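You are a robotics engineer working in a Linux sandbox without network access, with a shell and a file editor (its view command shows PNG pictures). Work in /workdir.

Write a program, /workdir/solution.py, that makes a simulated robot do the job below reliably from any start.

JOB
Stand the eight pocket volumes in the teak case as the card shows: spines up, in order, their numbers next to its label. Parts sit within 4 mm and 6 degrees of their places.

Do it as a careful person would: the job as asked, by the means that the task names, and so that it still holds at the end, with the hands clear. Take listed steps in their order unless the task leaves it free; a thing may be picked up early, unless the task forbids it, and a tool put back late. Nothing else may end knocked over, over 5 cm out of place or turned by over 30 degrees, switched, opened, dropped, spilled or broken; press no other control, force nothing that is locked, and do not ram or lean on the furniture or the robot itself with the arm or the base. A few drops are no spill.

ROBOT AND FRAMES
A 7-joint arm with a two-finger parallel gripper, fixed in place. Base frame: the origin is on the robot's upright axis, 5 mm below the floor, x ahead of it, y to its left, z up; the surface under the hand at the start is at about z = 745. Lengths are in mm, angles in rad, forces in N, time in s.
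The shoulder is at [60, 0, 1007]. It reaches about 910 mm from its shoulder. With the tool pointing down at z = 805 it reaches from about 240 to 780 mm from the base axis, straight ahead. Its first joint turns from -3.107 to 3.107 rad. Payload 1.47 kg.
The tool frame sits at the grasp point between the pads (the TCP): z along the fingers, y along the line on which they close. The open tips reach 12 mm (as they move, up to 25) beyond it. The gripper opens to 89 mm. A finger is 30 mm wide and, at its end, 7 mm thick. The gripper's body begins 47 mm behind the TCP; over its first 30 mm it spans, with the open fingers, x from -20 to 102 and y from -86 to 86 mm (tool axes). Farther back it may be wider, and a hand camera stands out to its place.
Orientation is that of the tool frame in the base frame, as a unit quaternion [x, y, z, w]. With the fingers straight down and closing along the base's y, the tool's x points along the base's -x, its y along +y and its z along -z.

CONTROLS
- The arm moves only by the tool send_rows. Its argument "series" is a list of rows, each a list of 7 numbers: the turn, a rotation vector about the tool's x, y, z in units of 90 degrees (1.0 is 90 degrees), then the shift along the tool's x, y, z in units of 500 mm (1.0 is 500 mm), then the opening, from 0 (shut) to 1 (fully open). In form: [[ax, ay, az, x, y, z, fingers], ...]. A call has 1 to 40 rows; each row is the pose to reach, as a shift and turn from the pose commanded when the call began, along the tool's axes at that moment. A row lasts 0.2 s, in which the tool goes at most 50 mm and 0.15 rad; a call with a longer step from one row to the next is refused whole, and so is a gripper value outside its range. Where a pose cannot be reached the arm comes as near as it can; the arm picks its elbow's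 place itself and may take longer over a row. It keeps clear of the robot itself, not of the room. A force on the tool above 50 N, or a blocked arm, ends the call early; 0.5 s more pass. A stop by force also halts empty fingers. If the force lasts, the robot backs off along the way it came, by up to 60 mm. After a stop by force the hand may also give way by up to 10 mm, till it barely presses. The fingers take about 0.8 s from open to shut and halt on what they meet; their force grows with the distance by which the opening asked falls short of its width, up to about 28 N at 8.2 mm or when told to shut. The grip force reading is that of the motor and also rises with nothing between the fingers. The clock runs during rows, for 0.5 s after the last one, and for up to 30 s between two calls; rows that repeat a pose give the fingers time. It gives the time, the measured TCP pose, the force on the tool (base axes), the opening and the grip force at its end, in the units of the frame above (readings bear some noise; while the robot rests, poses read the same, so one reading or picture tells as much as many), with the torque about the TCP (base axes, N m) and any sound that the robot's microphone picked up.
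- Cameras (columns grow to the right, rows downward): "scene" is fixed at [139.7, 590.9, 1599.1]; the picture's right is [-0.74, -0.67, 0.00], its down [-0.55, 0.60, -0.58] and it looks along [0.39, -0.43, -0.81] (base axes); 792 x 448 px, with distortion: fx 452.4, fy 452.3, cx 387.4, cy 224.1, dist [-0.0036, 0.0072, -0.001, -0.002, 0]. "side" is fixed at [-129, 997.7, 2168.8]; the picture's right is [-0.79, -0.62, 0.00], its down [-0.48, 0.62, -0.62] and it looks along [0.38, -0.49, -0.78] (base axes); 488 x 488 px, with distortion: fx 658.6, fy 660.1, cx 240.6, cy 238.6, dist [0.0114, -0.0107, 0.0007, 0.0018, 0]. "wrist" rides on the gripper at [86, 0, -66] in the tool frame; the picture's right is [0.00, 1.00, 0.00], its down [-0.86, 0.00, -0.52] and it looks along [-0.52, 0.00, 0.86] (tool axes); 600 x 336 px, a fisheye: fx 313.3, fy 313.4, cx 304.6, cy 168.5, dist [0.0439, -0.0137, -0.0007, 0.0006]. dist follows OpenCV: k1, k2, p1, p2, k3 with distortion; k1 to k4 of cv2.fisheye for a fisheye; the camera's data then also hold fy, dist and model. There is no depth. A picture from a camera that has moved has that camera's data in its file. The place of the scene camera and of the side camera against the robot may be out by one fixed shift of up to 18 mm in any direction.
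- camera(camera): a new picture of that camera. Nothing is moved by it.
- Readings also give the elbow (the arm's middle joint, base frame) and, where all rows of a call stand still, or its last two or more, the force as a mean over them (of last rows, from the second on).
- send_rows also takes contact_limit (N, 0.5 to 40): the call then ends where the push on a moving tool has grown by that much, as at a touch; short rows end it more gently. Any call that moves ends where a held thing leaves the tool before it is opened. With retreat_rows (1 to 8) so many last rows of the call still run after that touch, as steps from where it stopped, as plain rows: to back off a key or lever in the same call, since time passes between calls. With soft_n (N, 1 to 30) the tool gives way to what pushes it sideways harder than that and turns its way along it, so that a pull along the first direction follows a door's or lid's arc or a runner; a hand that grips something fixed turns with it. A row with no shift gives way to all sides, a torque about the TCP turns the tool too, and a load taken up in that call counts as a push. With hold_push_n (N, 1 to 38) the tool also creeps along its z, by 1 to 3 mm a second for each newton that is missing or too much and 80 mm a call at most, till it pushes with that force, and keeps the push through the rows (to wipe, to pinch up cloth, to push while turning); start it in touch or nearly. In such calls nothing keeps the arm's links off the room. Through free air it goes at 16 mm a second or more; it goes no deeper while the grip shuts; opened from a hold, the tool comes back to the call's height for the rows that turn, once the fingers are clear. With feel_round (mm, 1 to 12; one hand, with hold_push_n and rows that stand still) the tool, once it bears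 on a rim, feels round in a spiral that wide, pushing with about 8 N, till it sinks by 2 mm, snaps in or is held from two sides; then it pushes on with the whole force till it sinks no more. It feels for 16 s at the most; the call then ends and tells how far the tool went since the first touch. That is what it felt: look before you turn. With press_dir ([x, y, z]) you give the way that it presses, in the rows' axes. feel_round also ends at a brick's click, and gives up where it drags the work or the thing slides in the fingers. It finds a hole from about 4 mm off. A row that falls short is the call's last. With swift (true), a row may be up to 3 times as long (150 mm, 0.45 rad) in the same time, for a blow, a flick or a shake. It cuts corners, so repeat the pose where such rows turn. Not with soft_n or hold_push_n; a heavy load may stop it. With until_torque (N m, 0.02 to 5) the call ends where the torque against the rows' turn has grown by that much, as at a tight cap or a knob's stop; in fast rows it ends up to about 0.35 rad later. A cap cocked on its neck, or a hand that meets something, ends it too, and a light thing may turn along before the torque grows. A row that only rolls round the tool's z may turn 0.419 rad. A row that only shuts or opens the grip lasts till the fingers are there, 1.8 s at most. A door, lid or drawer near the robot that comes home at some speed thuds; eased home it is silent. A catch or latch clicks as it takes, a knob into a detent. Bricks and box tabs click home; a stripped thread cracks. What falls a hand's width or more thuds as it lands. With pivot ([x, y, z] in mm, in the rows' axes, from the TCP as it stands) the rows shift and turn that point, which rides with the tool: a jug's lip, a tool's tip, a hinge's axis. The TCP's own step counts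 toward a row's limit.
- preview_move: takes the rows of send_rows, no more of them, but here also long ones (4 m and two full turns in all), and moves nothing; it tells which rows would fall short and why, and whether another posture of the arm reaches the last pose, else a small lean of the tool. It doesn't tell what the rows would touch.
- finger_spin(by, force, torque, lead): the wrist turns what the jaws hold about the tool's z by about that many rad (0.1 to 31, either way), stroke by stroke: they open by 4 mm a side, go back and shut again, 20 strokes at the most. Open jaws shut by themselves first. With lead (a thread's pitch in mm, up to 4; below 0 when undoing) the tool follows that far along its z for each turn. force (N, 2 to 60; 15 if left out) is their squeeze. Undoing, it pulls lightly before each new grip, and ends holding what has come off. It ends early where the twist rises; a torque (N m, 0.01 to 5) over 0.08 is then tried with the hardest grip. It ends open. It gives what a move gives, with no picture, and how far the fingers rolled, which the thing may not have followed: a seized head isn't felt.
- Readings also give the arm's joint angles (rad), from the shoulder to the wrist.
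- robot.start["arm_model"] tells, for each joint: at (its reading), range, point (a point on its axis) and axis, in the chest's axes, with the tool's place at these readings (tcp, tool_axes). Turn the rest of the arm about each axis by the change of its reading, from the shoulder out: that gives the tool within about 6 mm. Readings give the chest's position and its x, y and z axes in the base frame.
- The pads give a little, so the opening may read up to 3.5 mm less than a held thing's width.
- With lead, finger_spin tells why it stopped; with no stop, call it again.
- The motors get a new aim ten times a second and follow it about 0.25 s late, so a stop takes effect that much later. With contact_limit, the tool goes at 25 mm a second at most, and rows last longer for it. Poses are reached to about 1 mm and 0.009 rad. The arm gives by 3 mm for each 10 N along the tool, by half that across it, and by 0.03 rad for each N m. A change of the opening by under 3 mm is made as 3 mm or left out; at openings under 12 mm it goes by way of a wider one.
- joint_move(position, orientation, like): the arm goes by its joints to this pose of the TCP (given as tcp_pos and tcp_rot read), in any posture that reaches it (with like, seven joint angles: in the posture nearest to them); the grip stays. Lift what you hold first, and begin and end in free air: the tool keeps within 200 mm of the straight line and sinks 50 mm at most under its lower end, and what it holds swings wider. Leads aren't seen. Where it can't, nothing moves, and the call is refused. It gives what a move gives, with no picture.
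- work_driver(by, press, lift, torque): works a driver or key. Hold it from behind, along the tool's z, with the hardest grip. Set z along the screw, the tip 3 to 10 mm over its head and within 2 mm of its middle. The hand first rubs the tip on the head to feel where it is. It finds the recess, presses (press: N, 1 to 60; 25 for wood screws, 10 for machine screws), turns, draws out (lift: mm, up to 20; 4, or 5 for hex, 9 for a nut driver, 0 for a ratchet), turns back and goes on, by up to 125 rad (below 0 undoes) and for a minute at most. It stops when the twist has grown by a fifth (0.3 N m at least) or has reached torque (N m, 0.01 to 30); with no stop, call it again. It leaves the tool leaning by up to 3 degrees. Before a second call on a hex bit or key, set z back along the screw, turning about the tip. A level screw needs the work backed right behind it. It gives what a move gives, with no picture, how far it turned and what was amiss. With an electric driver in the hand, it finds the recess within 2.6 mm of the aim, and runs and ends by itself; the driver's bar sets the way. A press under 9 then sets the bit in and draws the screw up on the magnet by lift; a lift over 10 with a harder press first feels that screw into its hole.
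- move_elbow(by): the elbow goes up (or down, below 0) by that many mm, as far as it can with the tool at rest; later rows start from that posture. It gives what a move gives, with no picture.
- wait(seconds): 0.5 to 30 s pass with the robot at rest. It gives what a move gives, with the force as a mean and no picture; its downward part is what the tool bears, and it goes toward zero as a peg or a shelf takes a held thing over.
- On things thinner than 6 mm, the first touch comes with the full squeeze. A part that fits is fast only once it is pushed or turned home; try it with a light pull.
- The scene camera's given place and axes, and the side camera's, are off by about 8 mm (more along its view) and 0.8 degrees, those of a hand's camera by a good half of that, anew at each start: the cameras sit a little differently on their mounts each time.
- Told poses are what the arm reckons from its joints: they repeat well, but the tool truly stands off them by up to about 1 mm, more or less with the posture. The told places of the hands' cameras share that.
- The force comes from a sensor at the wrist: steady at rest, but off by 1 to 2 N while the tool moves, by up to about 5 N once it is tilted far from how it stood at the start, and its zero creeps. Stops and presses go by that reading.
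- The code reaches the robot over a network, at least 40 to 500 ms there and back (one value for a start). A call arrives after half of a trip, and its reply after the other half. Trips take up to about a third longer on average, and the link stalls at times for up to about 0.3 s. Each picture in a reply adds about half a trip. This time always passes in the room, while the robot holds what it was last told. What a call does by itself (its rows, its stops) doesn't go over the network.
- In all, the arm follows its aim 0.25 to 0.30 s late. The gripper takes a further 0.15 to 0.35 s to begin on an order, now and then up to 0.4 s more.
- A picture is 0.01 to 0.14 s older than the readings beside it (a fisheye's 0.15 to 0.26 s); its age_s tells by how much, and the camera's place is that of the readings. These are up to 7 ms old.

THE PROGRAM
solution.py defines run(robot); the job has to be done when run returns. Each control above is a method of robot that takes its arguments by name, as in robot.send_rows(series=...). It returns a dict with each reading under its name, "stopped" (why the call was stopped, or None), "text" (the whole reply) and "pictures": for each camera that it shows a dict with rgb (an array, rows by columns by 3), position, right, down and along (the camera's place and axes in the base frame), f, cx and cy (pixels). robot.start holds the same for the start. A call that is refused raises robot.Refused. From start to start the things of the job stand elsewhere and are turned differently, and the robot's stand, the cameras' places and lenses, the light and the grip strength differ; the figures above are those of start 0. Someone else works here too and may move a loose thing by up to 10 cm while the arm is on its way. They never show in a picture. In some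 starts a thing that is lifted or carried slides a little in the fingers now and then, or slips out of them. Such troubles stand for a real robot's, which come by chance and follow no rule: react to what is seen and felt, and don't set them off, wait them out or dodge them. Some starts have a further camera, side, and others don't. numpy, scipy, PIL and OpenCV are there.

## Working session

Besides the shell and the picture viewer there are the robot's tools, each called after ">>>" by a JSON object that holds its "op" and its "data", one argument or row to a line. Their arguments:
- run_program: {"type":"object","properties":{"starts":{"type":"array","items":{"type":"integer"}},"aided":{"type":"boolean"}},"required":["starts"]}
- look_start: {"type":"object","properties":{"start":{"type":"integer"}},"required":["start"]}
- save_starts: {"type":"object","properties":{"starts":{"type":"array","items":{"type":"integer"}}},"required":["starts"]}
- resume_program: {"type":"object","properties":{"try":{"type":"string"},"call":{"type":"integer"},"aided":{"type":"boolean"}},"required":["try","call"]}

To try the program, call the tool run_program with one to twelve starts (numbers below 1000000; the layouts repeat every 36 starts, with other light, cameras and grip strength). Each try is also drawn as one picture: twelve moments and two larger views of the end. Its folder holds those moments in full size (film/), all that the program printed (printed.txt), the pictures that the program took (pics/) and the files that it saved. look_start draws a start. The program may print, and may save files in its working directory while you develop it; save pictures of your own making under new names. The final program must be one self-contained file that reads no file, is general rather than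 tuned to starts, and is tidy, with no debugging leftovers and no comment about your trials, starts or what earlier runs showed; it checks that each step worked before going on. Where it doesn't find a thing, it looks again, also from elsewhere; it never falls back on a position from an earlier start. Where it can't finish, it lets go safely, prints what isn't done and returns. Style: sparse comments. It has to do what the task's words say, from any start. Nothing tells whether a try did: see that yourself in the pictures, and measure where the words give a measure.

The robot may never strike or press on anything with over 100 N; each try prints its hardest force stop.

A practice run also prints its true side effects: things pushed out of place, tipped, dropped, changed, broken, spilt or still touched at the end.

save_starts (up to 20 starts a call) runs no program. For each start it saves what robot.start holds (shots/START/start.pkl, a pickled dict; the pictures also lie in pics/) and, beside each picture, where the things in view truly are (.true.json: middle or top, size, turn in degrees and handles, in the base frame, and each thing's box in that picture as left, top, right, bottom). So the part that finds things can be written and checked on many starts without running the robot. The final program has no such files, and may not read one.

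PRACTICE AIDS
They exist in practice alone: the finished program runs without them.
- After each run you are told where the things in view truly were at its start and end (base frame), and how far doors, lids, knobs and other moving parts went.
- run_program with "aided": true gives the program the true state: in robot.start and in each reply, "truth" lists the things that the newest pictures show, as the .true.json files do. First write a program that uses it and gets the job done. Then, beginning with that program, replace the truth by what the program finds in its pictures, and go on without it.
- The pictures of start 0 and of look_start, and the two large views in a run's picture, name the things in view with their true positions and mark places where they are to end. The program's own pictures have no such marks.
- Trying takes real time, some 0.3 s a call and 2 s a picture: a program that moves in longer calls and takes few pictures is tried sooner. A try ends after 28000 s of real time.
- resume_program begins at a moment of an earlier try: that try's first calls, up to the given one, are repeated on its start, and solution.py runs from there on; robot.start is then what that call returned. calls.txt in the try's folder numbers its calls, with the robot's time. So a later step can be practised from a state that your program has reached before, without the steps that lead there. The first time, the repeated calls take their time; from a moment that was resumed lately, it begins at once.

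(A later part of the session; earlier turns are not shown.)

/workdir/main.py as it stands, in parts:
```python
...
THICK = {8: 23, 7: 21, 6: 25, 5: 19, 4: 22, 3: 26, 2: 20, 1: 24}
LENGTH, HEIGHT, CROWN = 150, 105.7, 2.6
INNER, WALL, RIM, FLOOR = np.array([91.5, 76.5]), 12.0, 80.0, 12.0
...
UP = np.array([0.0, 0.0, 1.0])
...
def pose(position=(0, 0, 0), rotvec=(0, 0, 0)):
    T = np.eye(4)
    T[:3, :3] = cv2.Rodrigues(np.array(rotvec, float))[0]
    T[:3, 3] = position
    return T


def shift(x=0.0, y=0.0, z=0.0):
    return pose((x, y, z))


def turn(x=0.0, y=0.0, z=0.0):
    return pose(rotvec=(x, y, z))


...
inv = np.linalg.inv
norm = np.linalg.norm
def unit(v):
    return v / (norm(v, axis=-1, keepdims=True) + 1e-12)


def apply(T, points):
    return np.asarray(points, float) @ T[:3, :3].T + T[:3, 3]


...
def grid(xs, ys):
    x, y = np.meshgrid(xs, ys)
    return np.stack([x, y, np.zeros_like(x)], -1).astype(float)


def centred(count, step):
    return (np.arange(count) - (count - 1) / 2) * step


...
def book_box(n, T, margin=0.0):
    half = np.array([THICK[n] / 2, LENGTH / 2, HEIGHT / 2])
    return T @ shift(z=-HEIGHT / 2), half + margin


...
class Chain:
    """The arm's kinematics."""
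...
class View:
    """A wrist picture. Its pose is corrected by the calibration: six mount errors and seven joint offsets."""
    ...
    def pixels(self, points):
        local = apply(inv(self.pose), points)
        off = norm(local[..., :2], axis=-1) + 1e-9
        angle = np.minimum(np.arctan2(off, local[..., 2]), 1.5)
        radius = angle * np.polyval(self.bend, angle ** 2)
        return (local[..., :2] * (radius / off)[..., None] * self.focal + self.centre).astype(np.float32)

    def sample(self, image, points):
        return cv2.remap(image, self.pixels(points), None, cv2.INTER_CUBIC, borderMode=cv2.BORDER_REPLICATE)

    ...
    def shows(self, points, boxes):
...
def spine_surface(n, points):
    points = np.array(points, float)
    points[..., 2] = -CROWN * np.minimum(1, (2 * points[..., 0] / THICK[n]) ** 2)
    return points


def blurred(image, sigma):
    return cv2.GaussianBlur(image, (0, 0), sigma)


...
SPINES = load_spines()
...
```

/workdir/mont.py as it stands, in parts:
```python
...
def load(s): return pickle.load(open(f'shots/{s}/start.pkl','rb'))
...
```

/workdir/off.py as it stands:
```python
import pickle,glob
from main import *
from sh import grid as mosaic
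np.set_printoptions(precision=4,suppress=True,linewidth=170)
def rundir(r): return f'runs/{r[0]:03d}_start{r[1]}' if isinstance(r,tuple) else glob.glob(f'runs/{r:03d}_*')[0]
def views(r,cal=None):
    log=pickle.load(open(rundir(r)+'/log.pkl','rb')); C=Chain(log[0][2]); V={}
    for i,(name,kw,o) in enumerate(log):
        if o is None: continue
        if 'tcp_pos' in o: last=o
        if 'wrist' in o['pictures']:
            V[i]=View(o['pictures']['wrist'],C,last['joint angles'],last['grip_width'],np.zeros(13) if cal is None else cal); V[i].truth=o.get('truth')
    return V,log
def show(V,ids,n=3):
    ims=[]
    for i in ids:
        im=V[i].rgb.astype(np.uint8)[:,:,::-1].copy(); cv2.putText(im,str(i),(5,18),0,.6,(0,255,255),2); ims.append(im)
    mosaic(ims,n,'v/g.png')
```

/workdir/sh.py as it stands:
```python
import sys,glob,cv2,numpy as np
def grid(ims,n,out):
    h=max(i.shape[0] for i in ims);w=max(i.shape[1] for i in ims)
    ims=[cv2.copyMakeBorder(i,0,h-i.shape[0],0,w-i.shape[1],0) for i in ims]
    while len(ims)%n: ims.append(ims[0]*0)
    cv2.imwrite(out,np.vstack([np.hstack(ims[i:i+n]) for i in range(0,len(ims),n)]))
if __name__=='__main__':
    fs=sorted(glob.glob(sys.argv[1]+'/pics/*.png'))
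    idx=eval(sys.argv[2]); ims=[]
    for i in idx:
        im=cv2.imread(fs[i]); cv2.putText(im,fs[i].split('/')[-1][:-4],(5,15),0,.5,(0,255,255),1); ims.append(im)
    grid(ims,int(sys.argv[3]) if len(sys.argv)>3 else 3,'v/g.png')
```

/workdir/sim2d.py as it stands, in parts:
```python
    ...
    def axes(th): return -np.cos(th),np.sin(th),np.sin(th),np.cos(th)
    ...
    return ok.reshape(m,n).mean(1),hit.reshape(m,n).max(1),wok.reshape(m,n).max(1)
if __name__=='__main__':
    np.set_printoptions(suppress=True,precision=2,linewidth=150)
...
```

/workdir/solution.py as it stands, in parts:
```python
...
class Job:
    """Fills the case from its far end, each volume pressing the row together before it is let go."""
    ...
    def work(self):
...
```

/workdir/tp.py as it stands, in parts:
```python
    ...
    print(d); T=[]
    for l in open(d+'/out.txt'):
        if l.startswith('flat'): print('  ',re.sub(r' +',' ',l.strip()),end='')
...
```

>>> {"op": "run_program", "data": {
  "starts": [0,1,2,3,4,5,6,7,8,9,10,12],
  "aided": true
}}

```text
start 0: the program ran to its end; ended at 186 s after 84 calls; force stops 0; side effects: none; picture: runs/037_start0/film.png
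truly, at the start (base frame, mm): teak book case middle [465.0, 142.0, 785.0], turned 19.0 degrees; pocket volume middle [364.0, 451.0, 807.0], turned -85.0 degrees; pocket volume middle [369.0, 398.0, 807.0], turned 95.0 degrees; pocket volume middle [373.0, 344.0, 807.0], turned -85.0 degrees; pocket volume middle [378.0, 290.0, 807.0], turned -85.0 degrees; pocket volume middle [587.0, -25.0, 807.0], turned -85.0 degrees; pocket volume middle [591.0, -79.0, 807.0], turned 95.0 degrees; pocket volume middle [595.0, -133.0, 807.0], turned -85.0 degrees; pocket volume middle [600.0, -187.0, 807.0], turned -85.0 degrees; sorting stand middle [593.0, -106.0, 764.0], turned -85.0 degrees
truly, at the end (base frame, mm): teak book case middle [465.0, 142.0, 785.0], turned 19.0 degrees; pocket volume middle [371.0, 505.0, 781.0], turned 95.0 degrees; pocket volume middle [369.0, 398.0, 807.0], turned 95.0 degrees; pocket volume middle [540.0, 167.0, 809.0], turned 19.0 degrees; pocket volume middle [378.0, 290.0, 807.0], turned -85.0 degrees; pocket volume middle [587.0, -25.0, 807.0], turned -85.0 degrees; pocket volume middle [518.0, 159.0, 809.0], turned 19.0 degrees; pocket volume middle [595.0, -133.0, 807.0], turned -85.0 degrees; pocket volume middle [600.0, -187.0, 807.0], turned -85.0 degrees; sorting stand middle [371.0, 371.0, 764.0], turned -85.0 degrees

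start 1: the program ran to its end; ended at 383 s after 152 calls; force stops 0; side effects: none; picture: runs/037_start1/film.png
truly, at the start (base frame, mm): teak book case middle [403.0, 50.0, 780.0], turned -9.0 degrees; pocket volume middle [570.0, 372.0, 802.0], turned -125.0 degrees; pocket volume middle [540.0, 328.0, 802.0], turned 55.0 degrees; pocket volume middle [509.0, 284.0, 802.0], turned -125.0 degrees; pocket volume middle [478.0, 239.0, 802.0], turned -125.0 degrees; pocket volume middle [551.0, -116.0, 802.0], turned -78.0 degrees; pocket volume middle [562.0, -169.0, 802.0], turned 102.0 degrees; pocket volume middle [574.0, -221.0, 802.0], turned -78.0 degrees; pocket volume middle [585.0, -274.0, 802.0], turned -78.0 degrees; sorting stand middle [568.0, -195.0, 759.0], turned -78.0 degrees; picture card middle [811.0, 4.0, 873.0], turned -84.0 degrees; sorting stand middle [524.0, 306.0, 759.0], turned -125.0 degrees
truly, at the end (base frame, mm): teak book case middle [404.0, 51.0, 780.0], turned -9.0 degrees; pocket volume middle [438.0, 46.0, 804.0], turned -9.0 degrees; pocket volume middle [540.0, 328.0, 802.0], turned 55.0 degrees; pocket volume middle [482.0, 38.0, 804.0], turned -9.0 degrees; pocket volume middle [508.0, 267.0, 791.0], turned -72.0 degrees; pocket volume middle [394.0, 51.0, 804.0], turned -9.0 degrees; pocket volume middle [460.0, 41.0, 804.0], turned -9.0 degrees; pocket volume middle [574.0, -221.0, 802.0], turned -78.0 degrees; pocket volume middle [414.0, 50.0, 804.0], turned -9.0 degrees; sorting stand middle [524.0, 306.0, 759.0], turned -125.0 degrees

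start 2: the program ran to its end; ended at 108 s after 46 calls; force stops 0; side effects: none; picture: runs/037_start2/film.png
truly, at the start (base frame, mm): teak book case middle [410.0, 283.0, 774.0], turned -147.0 degrees; pocket volume middle [302.0, 585.0, 796.0], turned -68.0 degrees; pocket volume middle [322.0, 536.0, 796.0], turned 112.0 degrees; pocket volume middle [343.0, 486.0, 796.0], turned -68.0 degrees; pocket volume middle [364.0, 436.0, 796.0], turned -68.0 degrees; pocket volume middle [494.0, 115.0, 796.0], turned -39.0 degrees; pocket volume middle [536.0, 80.0, 796.0], turned 141.0 degrees; pocket volume middle [578.0, 46.0, 796.0], turned -39.0 degrees; pocket volume middle [620.0, 12.0, 796.0], turned -39.0 degrees; sorting stand middle [557.0, 63.0, 753.0], turned -39.0 degrees; new cover middle [733.0, -179.0, 740.0], turned -57.0 degrees; thumb nut middle [870.0, -62.0, 741.0], turned -54.0 degrees
truly, at the end (base frame, mm): teak book case middle [410.0, 283.0, 774.0], turned -147.0 degrees; pocket volume middle [302.0, 585.0, 796.0], turned -68.0 degrees; pocket volume middle [322.0, 536.0, 796.0], turned 112.0 degrees; pocket volume middle [343.0, 486.0, 796.0], turned -68.0 degrees; pocket volume middle [364.0, 436.0, 796.0], turned -68.0 degrees; pocket volume middle [494.0, 115.0, 796.0], turned -39.0 degrees; pocket volume middle [536.0, 80.0, 796.0], turned 141.0 degrees; pocket volume middle [574.0, 124.0, 899.0], turned -65.0 degrees; pocket volume middle [620.0, 12.0, 796.0], turned -39.0 degrees; sorting stand middle [557.0, 63.0, 753.0], turned -39.0 degrees; picture card middle [704.0, 366.0, 867.0], turned -58.0 degrees

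start 3: the program ran to its end; ended at 511 s after 225 calls; force stops 0; side effects: none; picture: runs/037_start3/film.png
truly, at the start (base frame, mm): teak book case middle [460.0, 263.0, 787.0], turned -94.0 degrees; pocket volume middle [511.0, 615.0, 799.0], turned 50.0 degrees; pocket volume middle [366.0, 545.0, 809.0], turned 86.0 degrees; pocket volume middle [362.0, 491.0, 809.0], turned -94.0 degrees; pocket volume middle [358.0, 437.0, 809.0], turned -94.0 degrees; pocket volume middle [618.0, 107.0, 809.0], turned -100.0 degrees; pocket volume middle [608.0, 54.0, 809.0], turned 80.0 degrees; pocket volume middle [598.0, 0.0, 809.0], turned -100.0 degrees; pocket volume middle [589.0, -53.0, 809.0], turned -100.0 degrees; sorting stand middle [603.0, 27.0, 766.0], turned -100.0 degrees
truly, at the end (base frame, mm): teak book case middle [459.0, 261.0, 787.0], turned -94.0 degrees; pocket volume middle [457.0, 230.0, 811.0], turned -94.0 degrees; pocket volume middle [464.0, 319.0, 811.0], turned -94.0 degrees; pocket volume middle [463.0, 185.0, 876.0], turned -92.0 degrees; pocket volume middle [461.0, 296.0, 811.0], turned -94.0 degrees; pocket volume middle [459.0, 274.0, 811.0], turned -94.0 degrees; pocket volume middle [453.0, 188.0, 811.0], turned -94.0 degrees; pocket volume middle [463.0, 341.0, 811.0], turned -94.0 degrees; pocket volume middle [458.0, 254.0, 811.0], turned -94.0 degrees; sorting stand middle [603.0, 27.0, 766.0], turned -100.0 degrees; picture card middle [793.0, 328.0, 880.0], turned -77.0 degrees

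start 4: the program ran to its end; ended at 209 s after 87 calls; force stops 0; side effects: none; picture: runs/037_start4/film.png
truly, at the start (base frame, mm): teak book case middle [464.0, 65.0, 771.0], turned 11.0 degrees; pocket volume middle [407.0, 490.0, 783.0], turned 116.0 degrees; pocket volume middle [494.0, 377.0, 793.0], turned 93.0 degrees; pocket volume middle [497.0, 323.0, 793.0], turned -87.0 degrees; pocket volume middle [499.0, 269.0, 793.0], turned -87.0 degrees; pocket volume middle [401.0, -97.0, 793.0], turned -81.0 degrees; pocket volume middle [410.0, -150.0, 793.0], turned 99.0 degrees; pocket volume middle [419.0, -203.0, 793.0], turned -81.0 degrees; pocket volume middle [428.0, -256.0, 793.0], turned -81.0 degrees; sorting stand middle [415.0, -176.0, 750.0], turned -81.0 degrees; picture card middle [786.0, 30.0, 864.0], turned -87.0 degrees
truly, at the end (base frame, mm): teak book case middle [464.0, 66.0, 771.0], turned 11.0 degrees; pocket volume middle [520.0, 145.0, 898.0], turned 46.0 degrees; pocket volume middle [494.0, 377.0, 793.0], turned 93.0 degrees; pocket volume middle [541.0, 82.0, 795.0], turned 11.0 degrees; pocket volume middle [499.0, 269.0, 793.0], turned -87.0 degrees; pocket volume middle [401.0, -97.0, 793.0], turned -81.0 degrees; pocket volume middle [520.0, 77.0, 795.0], turned 11.0 degrees; pocket volume middle [419.0, -203.0, 793.0], turned -81.0 degrees; pocket volume middle [428.0, -256.0, 793.0], turned -81.0 degrees; sorting stand middle [495.0, 350.0, 750.0], turned -87.0 degrees; picture card middle [786.0, 30.0, 864.0], turned -87.0 degrees

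start 5: the program ran to its end; ended at 366 s after 159 calls; force stops 0; side effects: none; picture: runs/037_start5/film.png
truly, at the start (base frame, mm): teak book case middle [211.0, 443.0, 774.0], turned 49.0 degrees; pocket volume middle [-70.0, 602.0, 785.0], turned -158.0 degrees; pocket volume middle [51.0, 709.0, 796.0], turned 143.0 degrees; pocket volume middle [94.0, 676.0, 795.0], turned -37.0 degrees; pocket volume middle [137.0, 644.0, 795.0], turned -37.0 degrees; pocket volume middle [386.0, 401.0, 796.0], turned -35.0 degrees; pocket volume middle [430.0, 370.0, 796.0], turned 145.0 degrees; pocket volume middle [474.0, 340.0, 795.0], turned -35.0 degrees; pocket volume middle [519.0, 309.0, 795.0], turned -35.0 degrees; sorting stand middle [452.0, 355.0, 753.0], turned -35.0 degrees; thumb nut middle [748.0, 205.0, 741.0], turned -46.0 degrees; new cover middle [629.0, 69.0, 740.0], turned -49.0 degrees
truly, at the end (base frame, mm): teak book case middle [211.0, 444.0, 774.0], turned 49.0 degrees; pocket volume middle [234.0, 469.0, 797.0], turned 49.0 degrees; pocket volume middle [51.0, 709.0, 796.0], turned 143.0 degrees; pocket volume middle [263.0, 503.0, 797.0], turned 49.0 degrees; pocket volume middle [159.0, 550.0, 825.0], turned -41.0 degrees; pocket volume middle [180.0, 407.0, 787.0], turned 49.0 degrees; pocket volume middle [249.0, 486.0, 798.0], turned 49.0 degrees; pocket volume middle [474.0, 340.0, 795.0], turned -35.0 degrees; pocket volume middle [219.0, 451.0, 798.0], turned 49.0 degrees; sorting stand middle [73.0, 693.0, 753.0], turned -37.0 degrees

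start 6: the program ran to its end; ended at 185 s after 85 calls; force stops 0; side effects: none; picture: runs/037_start6/film.png
truly, at the start (base frame, mm): teak book case middle [330.0, 566.0, 785.0], turned 140.0 degrees; pocket volume middle [-7.0, 574.0, 796.0], turned 149.0 degrees; pocket volume middle [110.0, 717.0, 806.0], turned 131.0 degrees; pocket volume middle [145.0, 676.0, 806.0], turned -49.0 degrees; pocket volume middle [180.0, 635.0, 806.0], turned -49.0 degrees; pocket volume middle [381.0, 377.0, 806.0], turned -31.0 degrees; pocket volume middle [428.0, 349.0, 806.0], turned 149.0 degrees; pocket volume middle [474.0, 322.0, 806.0], turned -31.0 degrees; pocket volume middle [520.0, 294.0, 806.0], turned -31.0 degrees; sorting stand middle [127.0, 696.0, 764.0], turned -49.0 degrees
truly, at the end (base frame, mm): teak book case middle [330.0, 566.0, 785.0], turned 141.0 degrees; pocket volume middle [75.0, 641.0, 819.0], turned 123.0 degrees; pocket volume middle [107.0, 720.0, 807.0], turned 130.0 degrees; pocket volume middle [269.0, 617.0, 808.0], turned 141.0 degrees; pocket volume middle [180.0, 635.0, 806.0], turned -49.0 degrees; pocket volume middle [381.0, 377.0, 806.0], turned -31.0 degrees; pocket volume middle [285.0, 601.0, 808.0], turned 141.0 degrees; pocket volume middle [474.0, 322.0, 806.0], turned -31.0 degrees; pocket volume middle [520.0, 294.0, 806.0], turned -31.0 degrees; sorting stand middle [127.0, 696.0, 764.0], turned -49.0 degrees

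start 7: the program ran to its end; ended at 451 s after 203 calls; force stops 0; side effects: none; picture: runs/037_start7/film.png
truly, at the start (base frame, mm): teak book case middle [243.0, 422.0, 781.0], turned -136.0 degrees; pocket volume middle [18.0, 749.0, 793.0], turned -179.0 degrees; pocket volume middle [177.0, 690.0, 803.0], turned 129.0 degrees; pocket volume middle [210.0, 648.0, 803.0], turned -51.0 degrees; pocket volume middle [244.0, 606.0, 803.0], turned -51.0 degrees; pocket volume middle [463.0, 395.0, 803.0], turned -40.0 degrees; pocket volume middle [504.0, 360.0, 803.0], turned 140.0 degrees; pocket volume middle [545.0, 326.0, 803.0], turned -40.0 degrees; pocket volume middle [587.0, 291.0, 803.0], turned -40.0 degrees; sorting stand middle [525.0, 343.0, 760.0], turned -40.0 degrees
truly, at the end (base frame, mm): teak book case middle [244.0, 422.0, 781.0], turned -136.0 degrees; pocket volume middle [221.0, 400.0, 805.0], turned -136.0 degrees; pocket volume middle [285.0, 463.0, 805.0], turned -136.0 degrees; pocket volume middle [210.0, 648.0, 803.0], turned -51.0 degrees; pocket volume middle [269.0, 447.0, 805.0], turned -136.0 degrees; pocket volume middle [253.0, 431.0, 805.0], turned -136.0 degrees; pocket volume middle [430.0, 310.0, 779.0], turned -130.0 degrees; pocket volume middle [301.0, 478.0, 805.0], turned -136.0 degrees; pocket volume middle [239.0, 417.0, 805.0], turned -136.0 degrees; sorting stand middle [525.0, 343.0, 760.0], turned -40.0 degrees; sorting stand middle [193.0, 669.0, 760.0], turned -51.0 degrees; picture card middle [439.0, 755.0, 874.0], turned -37.0 degrees

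start 8: the program ran to its end; ended at 147 s after 63 calls; force stops 0; side effects: none; picture: runs/037_start8/film.png
truly, at the start (base frame, mm): teak book case middle [336.0, 622.0, 782.0], turned 48.0 degrees; pocket volume middle [-5.0, 709.0, 803.0], turned -28.0 degrees; pocket volume middle [43.0, 684.0, 803.0], turned 152.0 degrees; pocket volume middle [90.0, 658.0, 803.0], turned -28.0 degrees; pocket volume middle [138.0, 633.0, 803.0], turned -28.0 degrees; pocket volume middle [343.0, 417.0, 803.0], turned -44.0 degrees; pocket volume middle [382.0, 380.0, 803.0], turned 136.0 degrees; pocket volume middle [421.0, 342.0, 803.0], turned -44.0 degrees; pocket volume middle [460.0, 305.0, 803.0], turned -44.0 degrees; sorting stand middle [67.0, 671.0, 761.0], turned -28.0 degrees; sorting stand middle [401.0, 361.0, 761.0], turned -44.0 degrees
truly, at the end (base frame, mm): teak book case middle [336.0, 622.0, 782.0], turned 48.0 degrees; pocket volume middle [-5.0, 709.0, 803.0], turned -28.0 degrees; pocket volume middle [43.0, 684.0, 803.0], turned 152.0 degrees; pocket volume middle [390.0, 680.0, 805.0], turned 48.0 degrees; pocket volume middle [138.0, 633.0, 803.0], turned -28.0 degrees; pocket volume middle [343.0, 418.0, 803.0], turned -44.0 degrees; pocket volume middle [548.0, 488.0, 817.0], turned 96.0 degrees; pocket volume middle [421.0, 342.0, 803.0], turned -44.0 degrees; pocket volume middle [460.0, 305.0, 803.0], turned -44.0 degrees; sorting stand middle [401.0, 361.0, 761.0], turned -44.0 degrees

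start 9: the program ran to its end; ended at 322 s after 138 calls; force stops 0; side effects: none; picture: runs/037_start9/film.png
truly, at the start (base frame, mm): teak book case middle [450.0, 289.0, 787.0], turned -88.0 degrees; pocket volume middle [353.0, 653.0, 799.0], turned -98.0 degrees; pocket volume middle [336.0, 533.0, 809.0], turned 104.0 degrees; pocket volume middle [349.0, 481.0, 809.0], turned -76.0 degrees; pocket volume middle [362.0, 428.0, 809.0], turned -76.0 degrees; pocket volume middle [360.0, 68.0, 809.0], turned -42.0 degrees; pocket volume middle [401.0, 32.0, 809.0], turned 138.0 degrees; pocket volume middle [441.0, -4.0, 809.0], turned -42.0 degrees; pocket volume middle [481.0, -39.0, 809.0], turned -42.0 degrees; sorting stand middle [421.0, 14.0, 766.0], turned -42.0 degrees
truly, at the end (base frame, mm): teak book case middle [450.0, 289.0, 787.0], turned -88.0 degrees; pocket volume middle [353.0, 653.0, 799.0], turned -98.0 degrees; pocket volume middle [448.0, 347.0, 811.0], turned -88.0 degrees; pocket volume middle [349.0, 481.0, 809.0], turned -76.0 degrees; pocket volume middle [450.0, 324.0, 811.0], turned -88.0 degrees; pocket volume middle [450.0, 302.0, 811.0], turned -88.0 degrees; pocket volume middle [401.0, 32.0, 809.0], turned 138.0 degrees; pocket volume middle [448.0, 369.0, 811.0], turned -88.0 degrees; pocket volume middle [578.0, 142.0, 799.0], turned -57.0 degrees; picture card middle [702.0, 356.0, 880.0], turned -79.0 degrees; sorting stand middle [421.0, 14.0, 766.0], turned -42.0 degrees

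start 10: the program ran to its end; ended at 240 s after 91 calls; force stops 0; side effects: none; picture: runs/037_start10/film.png
truly, at the start (base frame, mm): teak book case middle [391.0, 438.0, 779.0], turned 123.0 degrees; pocket volume middle [79.0, 597.0, 801.0], turned -54.0 degrees; pocket volume middle [111.0, 553.0, 801.0], turned 126.0 degrees; pocket volume middle [142.0, 509.0, 801.0], turned -54.0 degrees; pocket volume middle [174.0, 465.0, 801.0], turned -54.0 degrees; pocket volume middle [435.0, 219.0, 801.0], turned -91.0 degrees; pocket volume middle [435.0, 165.0, 801.0], turned 89.0 degrees; pocket volume middle [434.0, 111.0, 801.0], turned -91.0 degrees; pocket volume middle [434.0, 57.0, 801.0], turned -91.0 degrees; sorting stand middle [435.0, 138.0, 758.0], turned -91.0 degrees; new cover middle [676.0, -87.0, 745.0], turned -59.0 degrees; thumb nut middle [817.0, 26.0, 746.0], turned -56.0 degrees; thumb nut middle [856.0, -32.0, 746.0], turned -56.0 degrees
truly, at the end (base frame, mm): teak book case middle [391.0, 438.0, 779.0], turned 123.0 degrees; pocket volume middle [79.0, 597.0, 801.0], turned -54.0 degrees; pocket volume middle [111.0, 553.0, 801.0], turned 126.0 degrees; pocket volume middle [348.0, 504.0, 803.0], turned 123.0 degrees; pocket volume middle [174.0, 465.0, 801.0], turned -54.0 degrees; pocket volume middle [435.0, 213.0, 802.0], turned -90.0 degrees; pocket volume middle [482.0, 287.0, 786.0], turned 14.0 degrees; pocket volume middle [434.0, 111.0, 801.0], turned -90.0 degrees; pocket volume middle [434.0, 57.0, 801.0], turned -90.0 degrees; picture card middle [660.0, 494.0, 872.0], turned -71.0 degrees; sorting stand middle [435.0, 138.0, 758.0], turned -90.0 degrees

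start 12: the program ran to its end; ended at 257 s after 120 calls; force stops 0; side effects: none; picture: runs/037_start12/film.png
truly, at the start (base frame, mm): teak book case middle [356.0, 568.0, 778.0], turned 42.0 degrees; pocket volume middle [76.0, 722.0, 800.0], turned -51.0 degrees; pocket volume middle [110.0, 680.0, 800.0], turned 129.0 degrees; pocket volume middle [143.0, 638.0, 800.0], turned -51.0 degrees; pocket volume middle [177.0, 595.0, 800.0], turned -51.0 degrees; pocket volume middle [456.0, 365.0, 800.0], turned -63.0 degrees; pocket volume middle [481.0, 317.0, 800.0], turned 117.0 degrees; pocket volume middle [505.0, 269.0, 800.0], turned -63.0 degrees; pocket volume middle [529.0, 220.0, 800.0], turned -63.0 degrees; sorting stand middle [493.0, 293.0, 757.0], turned -63.0 degrees
truly, at the end (base frame, mm): teak book case middle [356.0, 568.0, 778.0], turned 42.0 degrees; pocket volume middle [382.0, 591.0, 802.0], turned 42.0 degrees; pocket volume middle [110.0, 680.0, 800.0], turned 129.0 degrees; pocket volume middle [415.0, 621.0, 802.0], turned 42.0 degrees; pocket volume middle [177.0, 595.0, 800.0], turned -51.0 degrees; pocket volume middle [441.0, 433.0, 769.0], turned -63.0 degrees; pocket volume middle [399.0, 606.0, 802.0], turned 42.0 degrees; pocket volume middle [505.0, 268.0, 800.0], turned -64.0 degrees; pocket volume middle [365.0, 574.0, 802.0], turned 42.0 degrees; sorting stand middle [493.0, 292.0, 757.0], turned -63.0 degrees
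```

```bash
cd /workdir && for s in 0 1 2 3 4 5 6 7 8 9 10 12; do echo "$s: $(grep -h 'DROP\|Giving\|CRASH\|Retrying' runs/037_start$s/out.txt | grep -v dropped | cut -c1-60 | tr '\n' '|')"; done; cat > dm.py <<'E'
from off import *
import sys,re
r=int(sys.argv[1]); ims=[]
for d in sorted(glob.glob(f'runs/{r:03d}_*'),key=lambda d:int(d.split('start')[1])):
    s=int(d.split('start')[1])
    V,log=views((r,s))
    m=re.findall(r'DROP (\d).*call (\d+)',open(d+'/out.txt').read())
    if not m: continue
    n,c=map(int,m[-1])
    ids=[i for i in V if i>c][:5]
    for i in (ids[1],):
        im=V[i].rgb.astype(np.uint8)[:,100:500,::-1].copy(); cv2.putText(im,f's{s} v{n}',(5,18),0,.6,(0,255,255),2); ims.append(im)
mosaic(ims,4,'v/g.png')
E
python3 dm.py 37
```

```text
0: DROP 3 index 2 f 0.12 call 63|Giving up: volume 3 is not to be found|
1: DROP 6 index 5 f 0.06 call 130|Giving up: volume 6 is not to be found|
2: DROP 8 index 0 f 0.39 call 25|Giving up: volume 8 is not to be found|
3: DROP 2 index 6 f 0.49 call 143|DROP 1 index 7 f 0.95 call 189|Giving up: volume 2 is not to be found|
4: DROP 3 index 2 f 0.87 call 75|Retrying: no posture for a pose|Giving up: volume 3 is not to be found|
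5: DROP 6 index 5 f 0.76 call 122|Giving up: volume 5 is not to be found|
6: DROP 3 index 2 f 0.52 call 64|Giving up: volume 3 is not to be found|
7: DROP 3 index 5 f 0.24 call 120|DROP 2 index 6 f 0.49 call 166|Giving up: volume 2 is not to be found|
8: DROP 2 index 1 f 0.39 call 42|Giving up: volume 2 is not to be found|
9: DROP 4 index 4 f 0.63 call 117|Giving up: volume 4 is not to be found|
10: DROP 2 index 1 f 0.7 call 54|Giving up: volume 2 is not to be found|
12: DROP 5 index 4 f 0.15 call 99|Giving up: volume 5 is not to be found|
```

View /workdir/v/g.png

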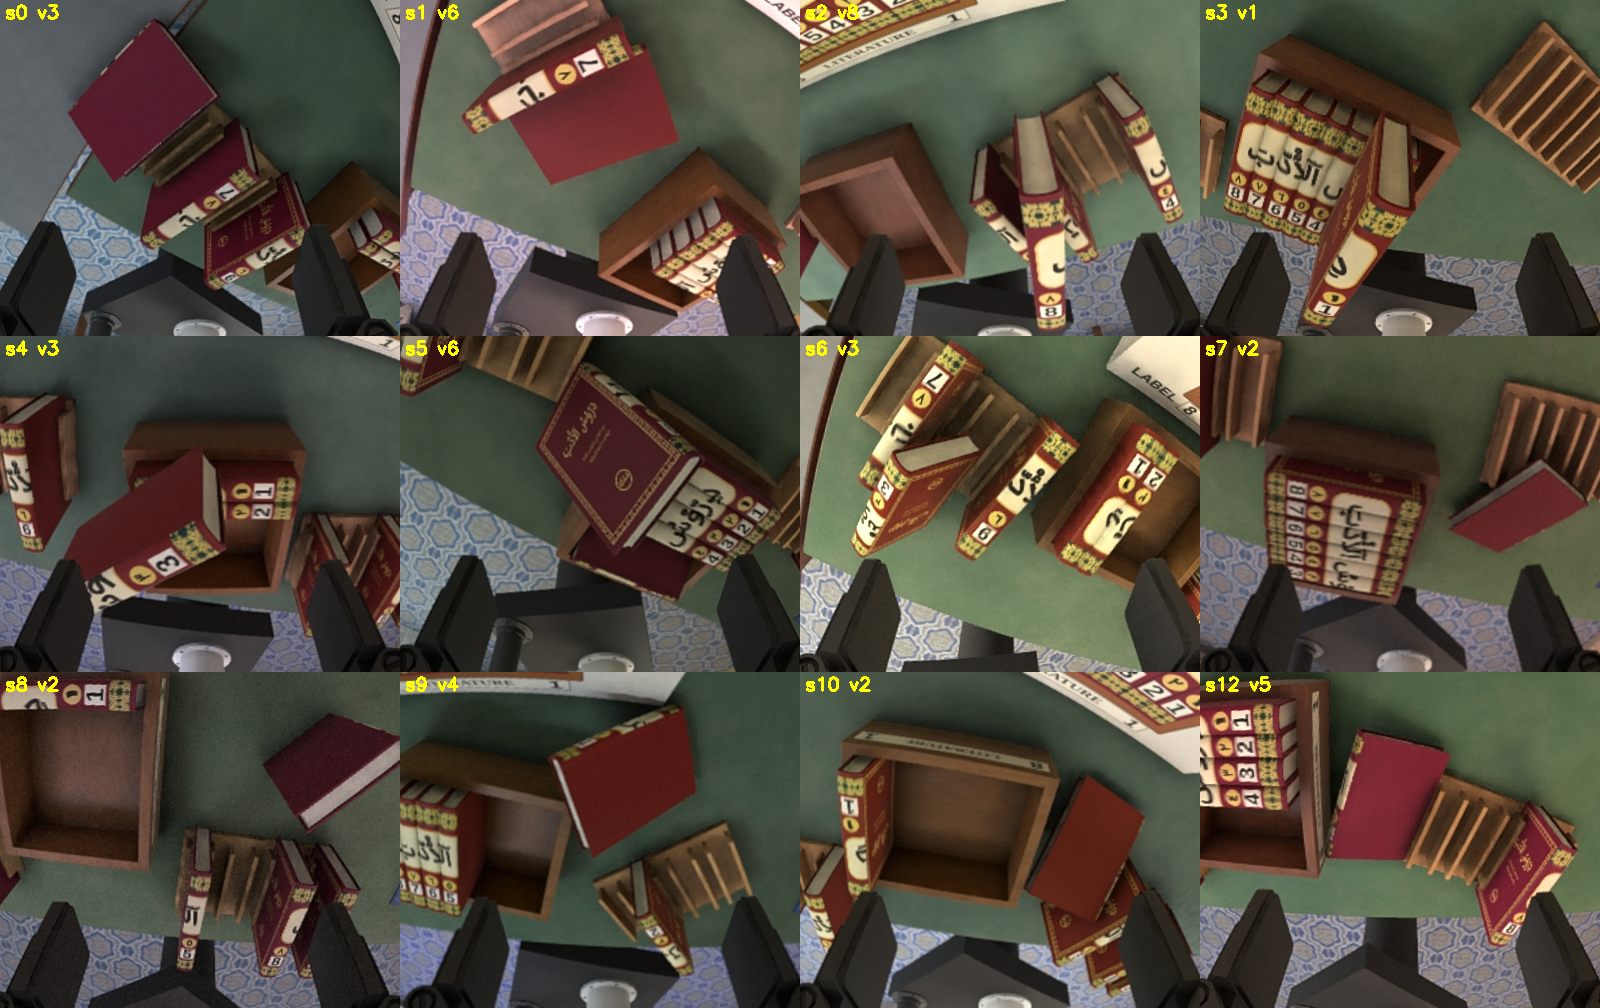

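```bash
cd /workdir && cat > rp.py <<'E'
import sys,pickle,glob,types,io,contextlib,re,time,numpy as np
class End(BaseException): pass
class Replay:
    class Refused(Exception): pass
    def __init__(s,log,upto): s.log=log; s.start=log[0][2]; s.n=0; s.upto=upto
    def __getattr__(s,name):
        def call(**kw):
            if s.n>=s.upto: raise End
            s.n+=1; nm,_,o=s.log[s.n]; assert nm==name,(s.n,nm,name)
            if o is None: raise s.Refused('x')
            return o
        return call
def state(d):
    log=pickle.load(open(d+'/log.pkl','rb'))
    n,c=map(int,re.findall(r'DROP (\d).*call (\d+)',open(d+'/out.txt').read())[-1])
    M=types.ModuleType('m'); exec(open(d+'/solution.py').read(),M.__dict__); M.time=types.SimpleNamespace(sleep=lambda t:0)
    job=M.Job(Replay(log,c))
    with contextlib.redirect_stdout(io.StringIO()):
        try: job.work()
        except End: pass
    s=job.scene
    pickle.dump(dict(n=n,call=c,cal=job.arm.calibration,books=s.books,row=s.row,homes=s.homes,case=s.case,table=s.table,at=job.arm.pose),open(d+'/drop.pkl','wb'))
for d in sys.argv[1:]: state(d)
E
time (ls -d runs/037_* | OMP_NUM_THREADS=1 xargs -n1 -P2 python3 rp.py); ls runs/037_*/drop.pkl | wc -l
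python3 - <<'E'
from off import *
V,log=views((37,0))
print([t for t in V[max(V)].truth if 'volume' in str(t)][0])
E
```

```text
12
{'name': 'pocket volume', 'centre': [371.0, 505.0, 781.0], 'size': [26.0, 150.0, 103.0], 'yaw': 95.0, 'tilt': 118, 'foot_top_z': [745.0, 817.0]}
real	3m50.624s
user	6m49.754s
sys	0m3.325s
```

```bash
cd /workdir && cat > ds.py <<'E'
from off import *
import os
def load(d):
    if os.path.exists(d+'/small.pkl'): return pickle.load(open(d+'/small.pkl','rb'))
    S=pickle.load(open(d+'/drop.pkl','rb'))
    log=pickle.load(open(d+'/log.pkl','rb')); S['start']={k:v for k,v in log[0][2].items() if k!='pictures'}; S['pics']=[]; S['truth']=[]
    for i,(name,kw,o) in enumerate(log):
        if o is None: continue
        if 'tcp_pos' in o: last=o
        if i>S['call'] and name=='camera' and len(S['pics'])<5:
            S['pics'].append((o['pictures']['wrist'],last['joint angles'],last['grip_width'])); S['truth']+= [t for t in o['truth'] if t not in S['truth']]
    pickle.dump(S,open(d+'/small.pkl','wb')); return S
def sets(pat='runs/037_*'):
    for d in sorted(glob.glob(pat),key=lambda d:(d[:8],int(d.split('start')[1]))):
        if not os.path.exists(d+'/drop.pkl'): continue
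        S=load(d); C=Chain(S['start']); S['chain']=C; S['views']=[View(p,C,j,w,S['cal']) for p,j,w in S['pics']]; S['name']=d[5:8]+'_'+d.split('start')[1]
        S['known']={**S['books'],**{n:S['case']@P for n,P in S['row'].items()}}
        S['odd']=[t for t in S['truth'] if t['name']=='pocket volume' and all(norm(apply(T,(0,0,-54))-t['centre'])>4 for T in S['known'].values())]
        yield S
E
cat > c1.py <<'E'
from ds import *
ims=[]
for S in sets():
    print(S['name'],S['n'],[(t['centre'],t['yaw'],t.get('tilt')) for t in S['odd']])
    v=S['views'][1]; L=np.log(blurred(v.rgb,1)+3)
    a=L[...,0]-L[...,1]; b=L[...,2]-L[...,1]
    ims.append(cv2.applyColorMap(np.clip((a+b)*128,0,255).astype(np.uint8),cv2.COLORMAP_JET)[:,100:500])
mosaic(ims,4,'v/g.png')
E
python3 c1.py
```

```text
037_0 3 [([371.0, 505.0, 781.0], 95.0, 118)]
037_1 6 [([508.0, 267.0, 791.0], -72.0, 90)]
037_2 8 [([574.0, 124.0, 899.0], -65.0, 0)]
037_3 1 [([485.0, 233.0, 914.0], -93.0, 1)]
037_4 3 [([520.0, 145.0, 898.0], 46.0, 1)]
037_5 6 [([159.0, 550.0, 825.0], -41.0, 91), ([178.0, 405.0, 788.0], 49.0, 47)]
037_6 3 [([75.0, 641.0, 819.0], 123.0, 32), ([107.0, 720.0, 807.0], 130.0, 5), ([474.0, 322.0, 806.0], -31.0, 0)]
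037_7 2 [([430.0, 310.0, 779.0], -130.0, 99)]
037_8 2 [([548.0, 488.0, 817.0], 96.0, 90)]
037_9 4 [([353.0, 653.0, 799.0], -98.0, 0), ([578.0, 142.0, 799.0], -57.0, 90)]
037_10 2 [([435.0, 213.0, 802.0], -90.0, 9), ([482.0, 287.0, 786.0], 14.0, 90), ([434.0, 57.0, 801.0], -90.0, 0)]
037_12 5 [([441.0, 433.0, 769.0], -63.0, 65)]
```

View /workdir/v/g.png

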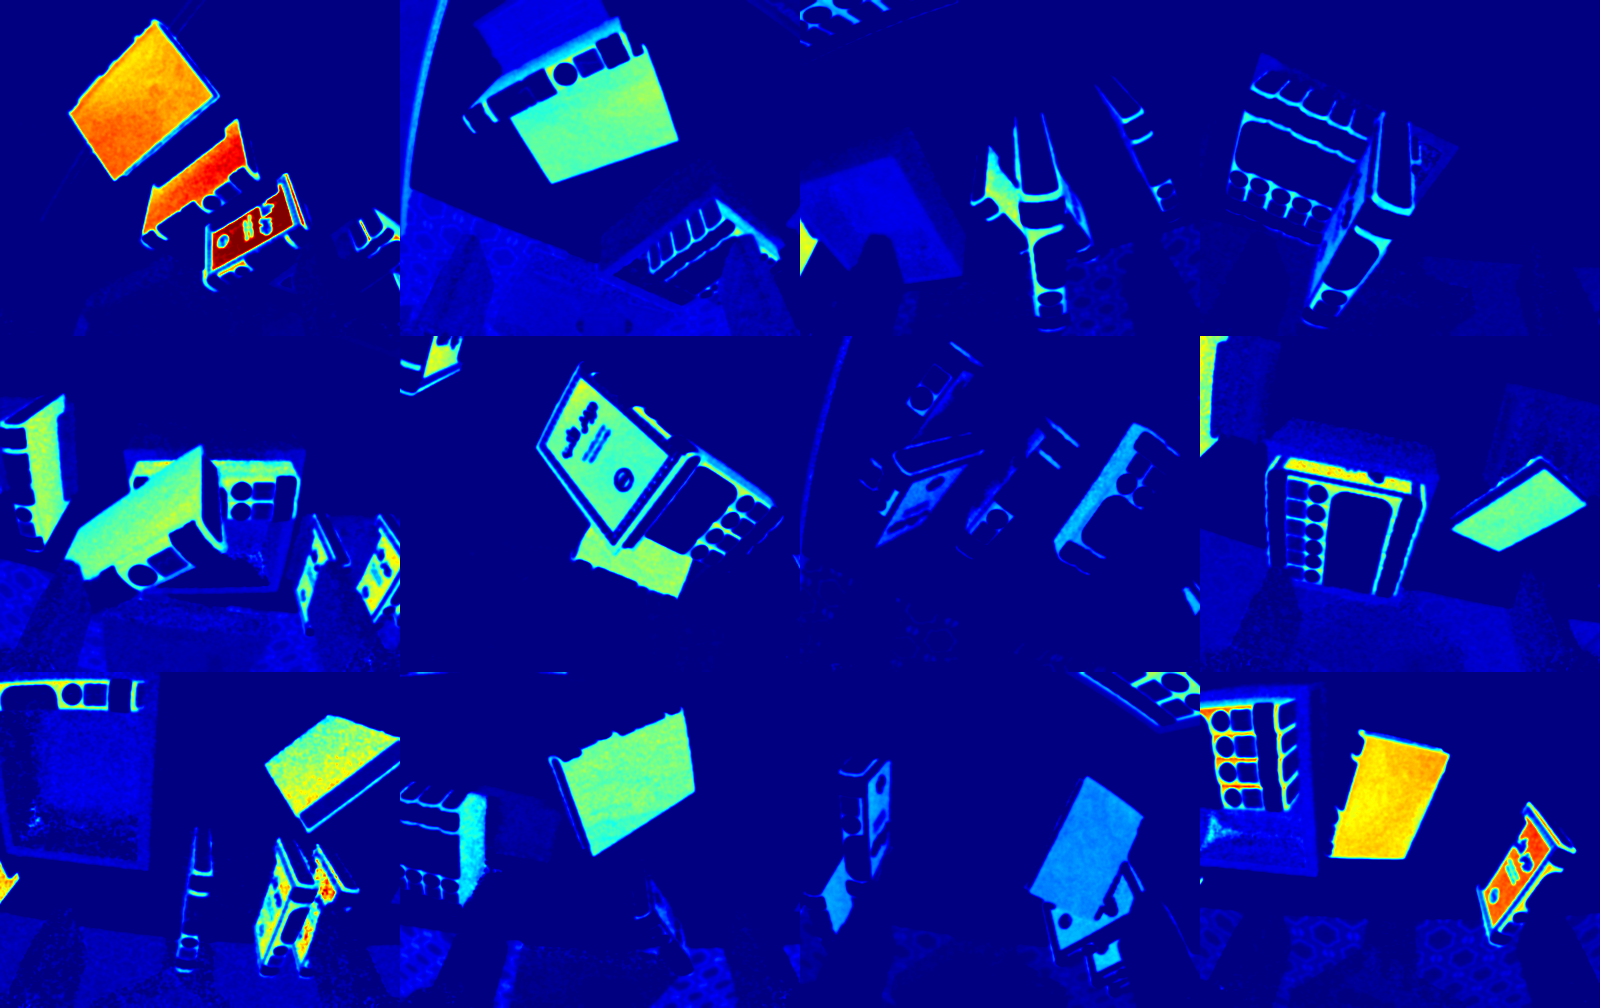

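```bash
cd /workdir && cat > pf.py <<'E'
from ds import *
import sys

def box_entry(eye, rays, box):
    T, half = box
    eye, rays = apply(inv(T), eye), rays @ T[:3, :3] + 1e-9
    a, b = (-half - eye) / rays, (half - eye) / rays
    enter, leave = np.minimum(a, b).max(-1), np.maximum(a, b).min(-1)
    return np.where((enter < leave) & (leave > 0), enter, np.inf)

def depth(view, boxes):
    rows, columns = view.grey.shape
    flat = (grid(np.arange(0, columns, 2), np.arange(0, rows, 2))[..., :2] + 0.5 - view.centre) / view.focal
    angles = np.linspace(0, 1.5, 50)
    angle = np.interp(norm(flat, axis=-1, keepdims=True), angles * np.polyval(view.bend, angles ** 2), angles)
    rays = np.dstack([unit(flat) * np.sin(angle), np.cos(angle)]) @ view.pose[:3, :3].T
    return np.min([box_entry(view.eye, rays, box) for box in boxes], axis=0).repeat(2, 0).repeat(2, 1)

def case_walls(case):
    return [(case @ pose(side * (INNER[axis] + WALL / 2) * np.eye(3)[axis] - RIM / 2 * UP), np.r_[np.where(np.arange(2) == axis, WALL / 2, INNER + WALL), RIM / 2]) for axis in (0, 1) for side in (-1, 1)]

def find_fallen(views, thick, near, books, walls):
    """The box that best explains the cover cloth in these views which is not that of the known books."""
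    tints = [np.log(blurred(view.rgb, 0.8) + 3) @ (1, -2, 1) for view in views]
    least = np.percentile(tints, (50, 99)) @ (0.42, 0.58)
    maps = []
    for view, tint in zip(views, tints):
        solid, known = depth(view, walls + view.screens), depth(view, books + view.screens)
        cloth = np.clip((tint - least) / 0.25, -1, np.where(known < solid, 0, 1))
        maps.append((np.pad(cloth, 1), np.pad(np.minimum(solid, known), 1)))

    def evidence(view, cloth, nearest, points):
        u, v = np.moveaxis(np.clip(view.pixels(points) + 1.5, 0, np.array(cloth.shape[::-1]) - 1).astype(int), -1, 0)
        return cloth[v, u] * (norm(points - view.eye, axis=-1) < nearest[v, u] + 6)

    def score(middles, axes, points, weights):
        total = 0
        for view, (cloth, nearest) in zip(views, maps):
            sight = view.eye - middles
            facing = np.sum(unit(sight) * axes[:, :, 0], axis=1)
            cover = middles + (np.sign(facing) * thick / 2)[:, None] * axes[:, :, 0]
            seen = evidence(view, cloth, nearest, cover[:, None] + points @ axes.transpose(0, 2, 1))
            total = total + seen @ weights * np.maximum(0, np.abs(facing) - 0.08) * (330 / norm(sight, axis=1)) ** 1
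        return total

    rng = np.random.default_rng(0)
    spots = near + rng.uniform((-280, -280, 10), (280, 280, 190), (20000, 3))
    votes = sum(np.maximum(evidence(view, *m, spots), -0.3) for view, m in zip(views, maps))
    middles = rng.choice(spots[np.argsort(-votes)[:300]], 12000) + rng.normal(0, 10, (12000, 3))
    turns = Rotation.from_quat(rng.normal(size=(12000, 4)))
    face = np.roll(grid(centred(7, LENGTH / 7), centred(5, HEIGHT / 5)).reshape(-1, 3), 1, axis=1)
    rim = np.array([p for s in centred(7, 0.27) for p in ((0, s, 1), (0, s, -1), (0, 1, s), (0, -1, s))])
    half = np.array([0, LENGTH, HEIGHT - CROWN]) / 2
    points, weights = face, np.full(len(face), 1 / len(face))
    best = np.argsort(-score(middles, turns.as_matrix(), points, weights))[:40]
    middles, turns = middles[best], turns[best]
    for count, step in zip(np.geomspace(40, 2, 60).astype(int), np.geomspace(16, 0.4, 60)):
        band = max(2, step)
        points = np.r_[face, rim * (half - band), rim * (half + band)]
        weights = np.r_[np.full(len(face), 1 / len(face)), np.repeat([0.25, -0.25], len(rim)) / len(rim)]
        moves = rng.normal(0, step, (count, 40, 6)) * rng.uniform(0, 1, (count, 40, 1))
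        moves[:, 0] = 0
        parents = np.repeat(np.arange(count), 40)
        middles = middles[parents] + moves.reshape(-1, 6)[:, :3]
        turns = turns[parents] * Rotation.from_rotvec(moves.reshape(-1, 6)[:, 3:] / 50)
        scores = score(middles, turns.as_matrix(), points, weights)
        best = scores.reshape(count, 40).argmax(1) + 40 * np.arange(count)
        best = best[np.argsort(-scores[best])]
        middles, turns = middles[best], turns[best]
    return pose(middles[0], turns[0].as_rotvec()), scores[best]

def spine_likeness(views, n, T, boxes):
    art = SPINES[n][::4, 4:-4:4]
    art = blurred(SPINES[n], 4)[2::4, 6:-4:4]
    points = apply(T, spine_surface(n, grid(centred(2 * THICK[n], 0.5)[6:-4:4], centred(300, 0.5)[2::4])))
    total = weight = 0
    for view in views:
        seen, facing = view.shows(points, view.screens + boxes), unit(view.eye - T[:3, 3]) @ T[:3, 2]
        if facing > 0.15 and seen.mean() > 0.3:
            total += facing * seen.mean() * np.corrcoef(blurred(view.sample(view.grey, points), 1)[seen], art[seen])[0, 1]
            weight += facing * seen.mean()
    return (total + 0.03) / (weight + 0.1)

if __name__ == '__main__':
    ims=[]
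    for S in sets(*sys.argv[1:2]):
        t0=time.time(); n=S['n']
        books=[book_box(k,T,2) for k,T in S['known'].items()]; walls=case_walls(S['case'])
        B,sc=find_fallen(S['views'],THICK[n],np.r_[S['at'][:2,3],S['table']],books,walls)
        ways=[B@turn(x=a)@turn(z=b)@shift(z=(HEIGHT+CROWN)/2) for a in (0,np.pi) for b in (0,np.pi)]
        like=[spine_likeness(S['views'],n,T,books+walls) for T in ways]; T=ways[np.argmax(like)]
        t=min(S['odd'],key=lambda t:norm(t['centre']-B[:3,3]))
        print(S['name'],n,(B[:3,3]-t['centre']).round(1),'tilt',round(np.degrees(np.arccos(T[2,2]))),t['tilt'],'yaw',round(np.degrees(np.arctan2(T[1,0],T[0,0]))),t['yaw'],'slope',round(np.degrees(np.arccos(abs(T[2,0])))),sc.round(2),np.round(like,2),round(time.time()-t0,1))
        v=S['views'][0]; im=v.rgb.astype(np.uint8)[:,:,::-1].copy()
        c=np.array(list(itertools.product((-1,1),repeat=3)))
        for a in c:
            for b in c:
                if np.abs(a-b).sum()==2: cv2.polylines(im,[v.pixels(apply(B,np.linspace(a,b,6)*(THICK[n]/2,75,51.5))).round().astype(np.int32)],False,(0,255,0))
        ims.append(im[:,100:500])
    mosaic(ims,4,'v/g.png')
E
python3 pf.py
```

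```text
037_0 3 [ 0.1 -2.7 -1.5] tilt 120 118 yaw 96 95.0 slope 30 [3.62 3.6 ] [0.02 0.12 0.3  0.3 ] 2.6
037_1 6 [-1.4 -1.1 -2.9] tilt 92 90 yaw -126 -72.0 slope 2 [4.6  4.59] [ 0.3   0.3  -0.01 -0.11] 2.6
037_2 8 [ -12.6 -174.1 -119.8] tilt 156 0 yaw 113 -65.0 slope 67 [0.12 0.12] [-0.11 -0.19  0.3   0.3 ] 2.8
037_3 1 [209.5 116.1  -9.2] tilt 62 1 yaw 119 -93.0 slope 40 [0.23 0.18] [0.23 0.28 0.3  0.3 ] 2.7
037_4 3 [-97.5  20.4 -94.1] tilt 112 1 yaw 6 46.0 slope 80 [0.3  0.28] [ 0.3   0.3   0.04 -0.22] 2.4
037_5 6 [ 2.7  1.7 -2.8] tilt 52 47 yaw 47 49.0 slope 38 [2.3  2.26] [0.28 0.48 0.3  0.3 ] 2.8
037_6 3 [3.1 5.9 0.2] tilt 160 32 yaw 127 123.0 slope 77 [0.61 0.6 ] [0.07 0.   0.3  0.3 ] 2.6
037_7 2 [ 0.4  1.7 -1.2] tilt 101 99 yaw -127 -130.0 slope 20 [3.6 3.6] [-0.02 -0.09  0.3   0.3 ] 2.6
037_8 2 [ 23.  -33.1 -67.9] tilt 152 90 yaw -106 96.0 slope 75 [0.33 0.31] [0.3  0.3  0.23 0.09] 2.7
037_9 4 [-0.7  0.8 -1.1] tilt 90 90 yaw -57 -57.0 slope 35 [3.87 3.85] [0.29 0.27 0.03 0.21] 2.6
037_10 2 [-1.8  3.6 -1.6] tilt 89 90 yaw -165 14.0 slope 32 [2.09 2.09] [ 0.3   0.3   0.05 -0.26] 2.7
037_12 5 [-0.5  1.1 -3.7] tilt 113 65 yaw 115 -63.0 slope 23 [4.79 4.78] [0.3  0.3  0.02 0.2 ] 2.6
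```

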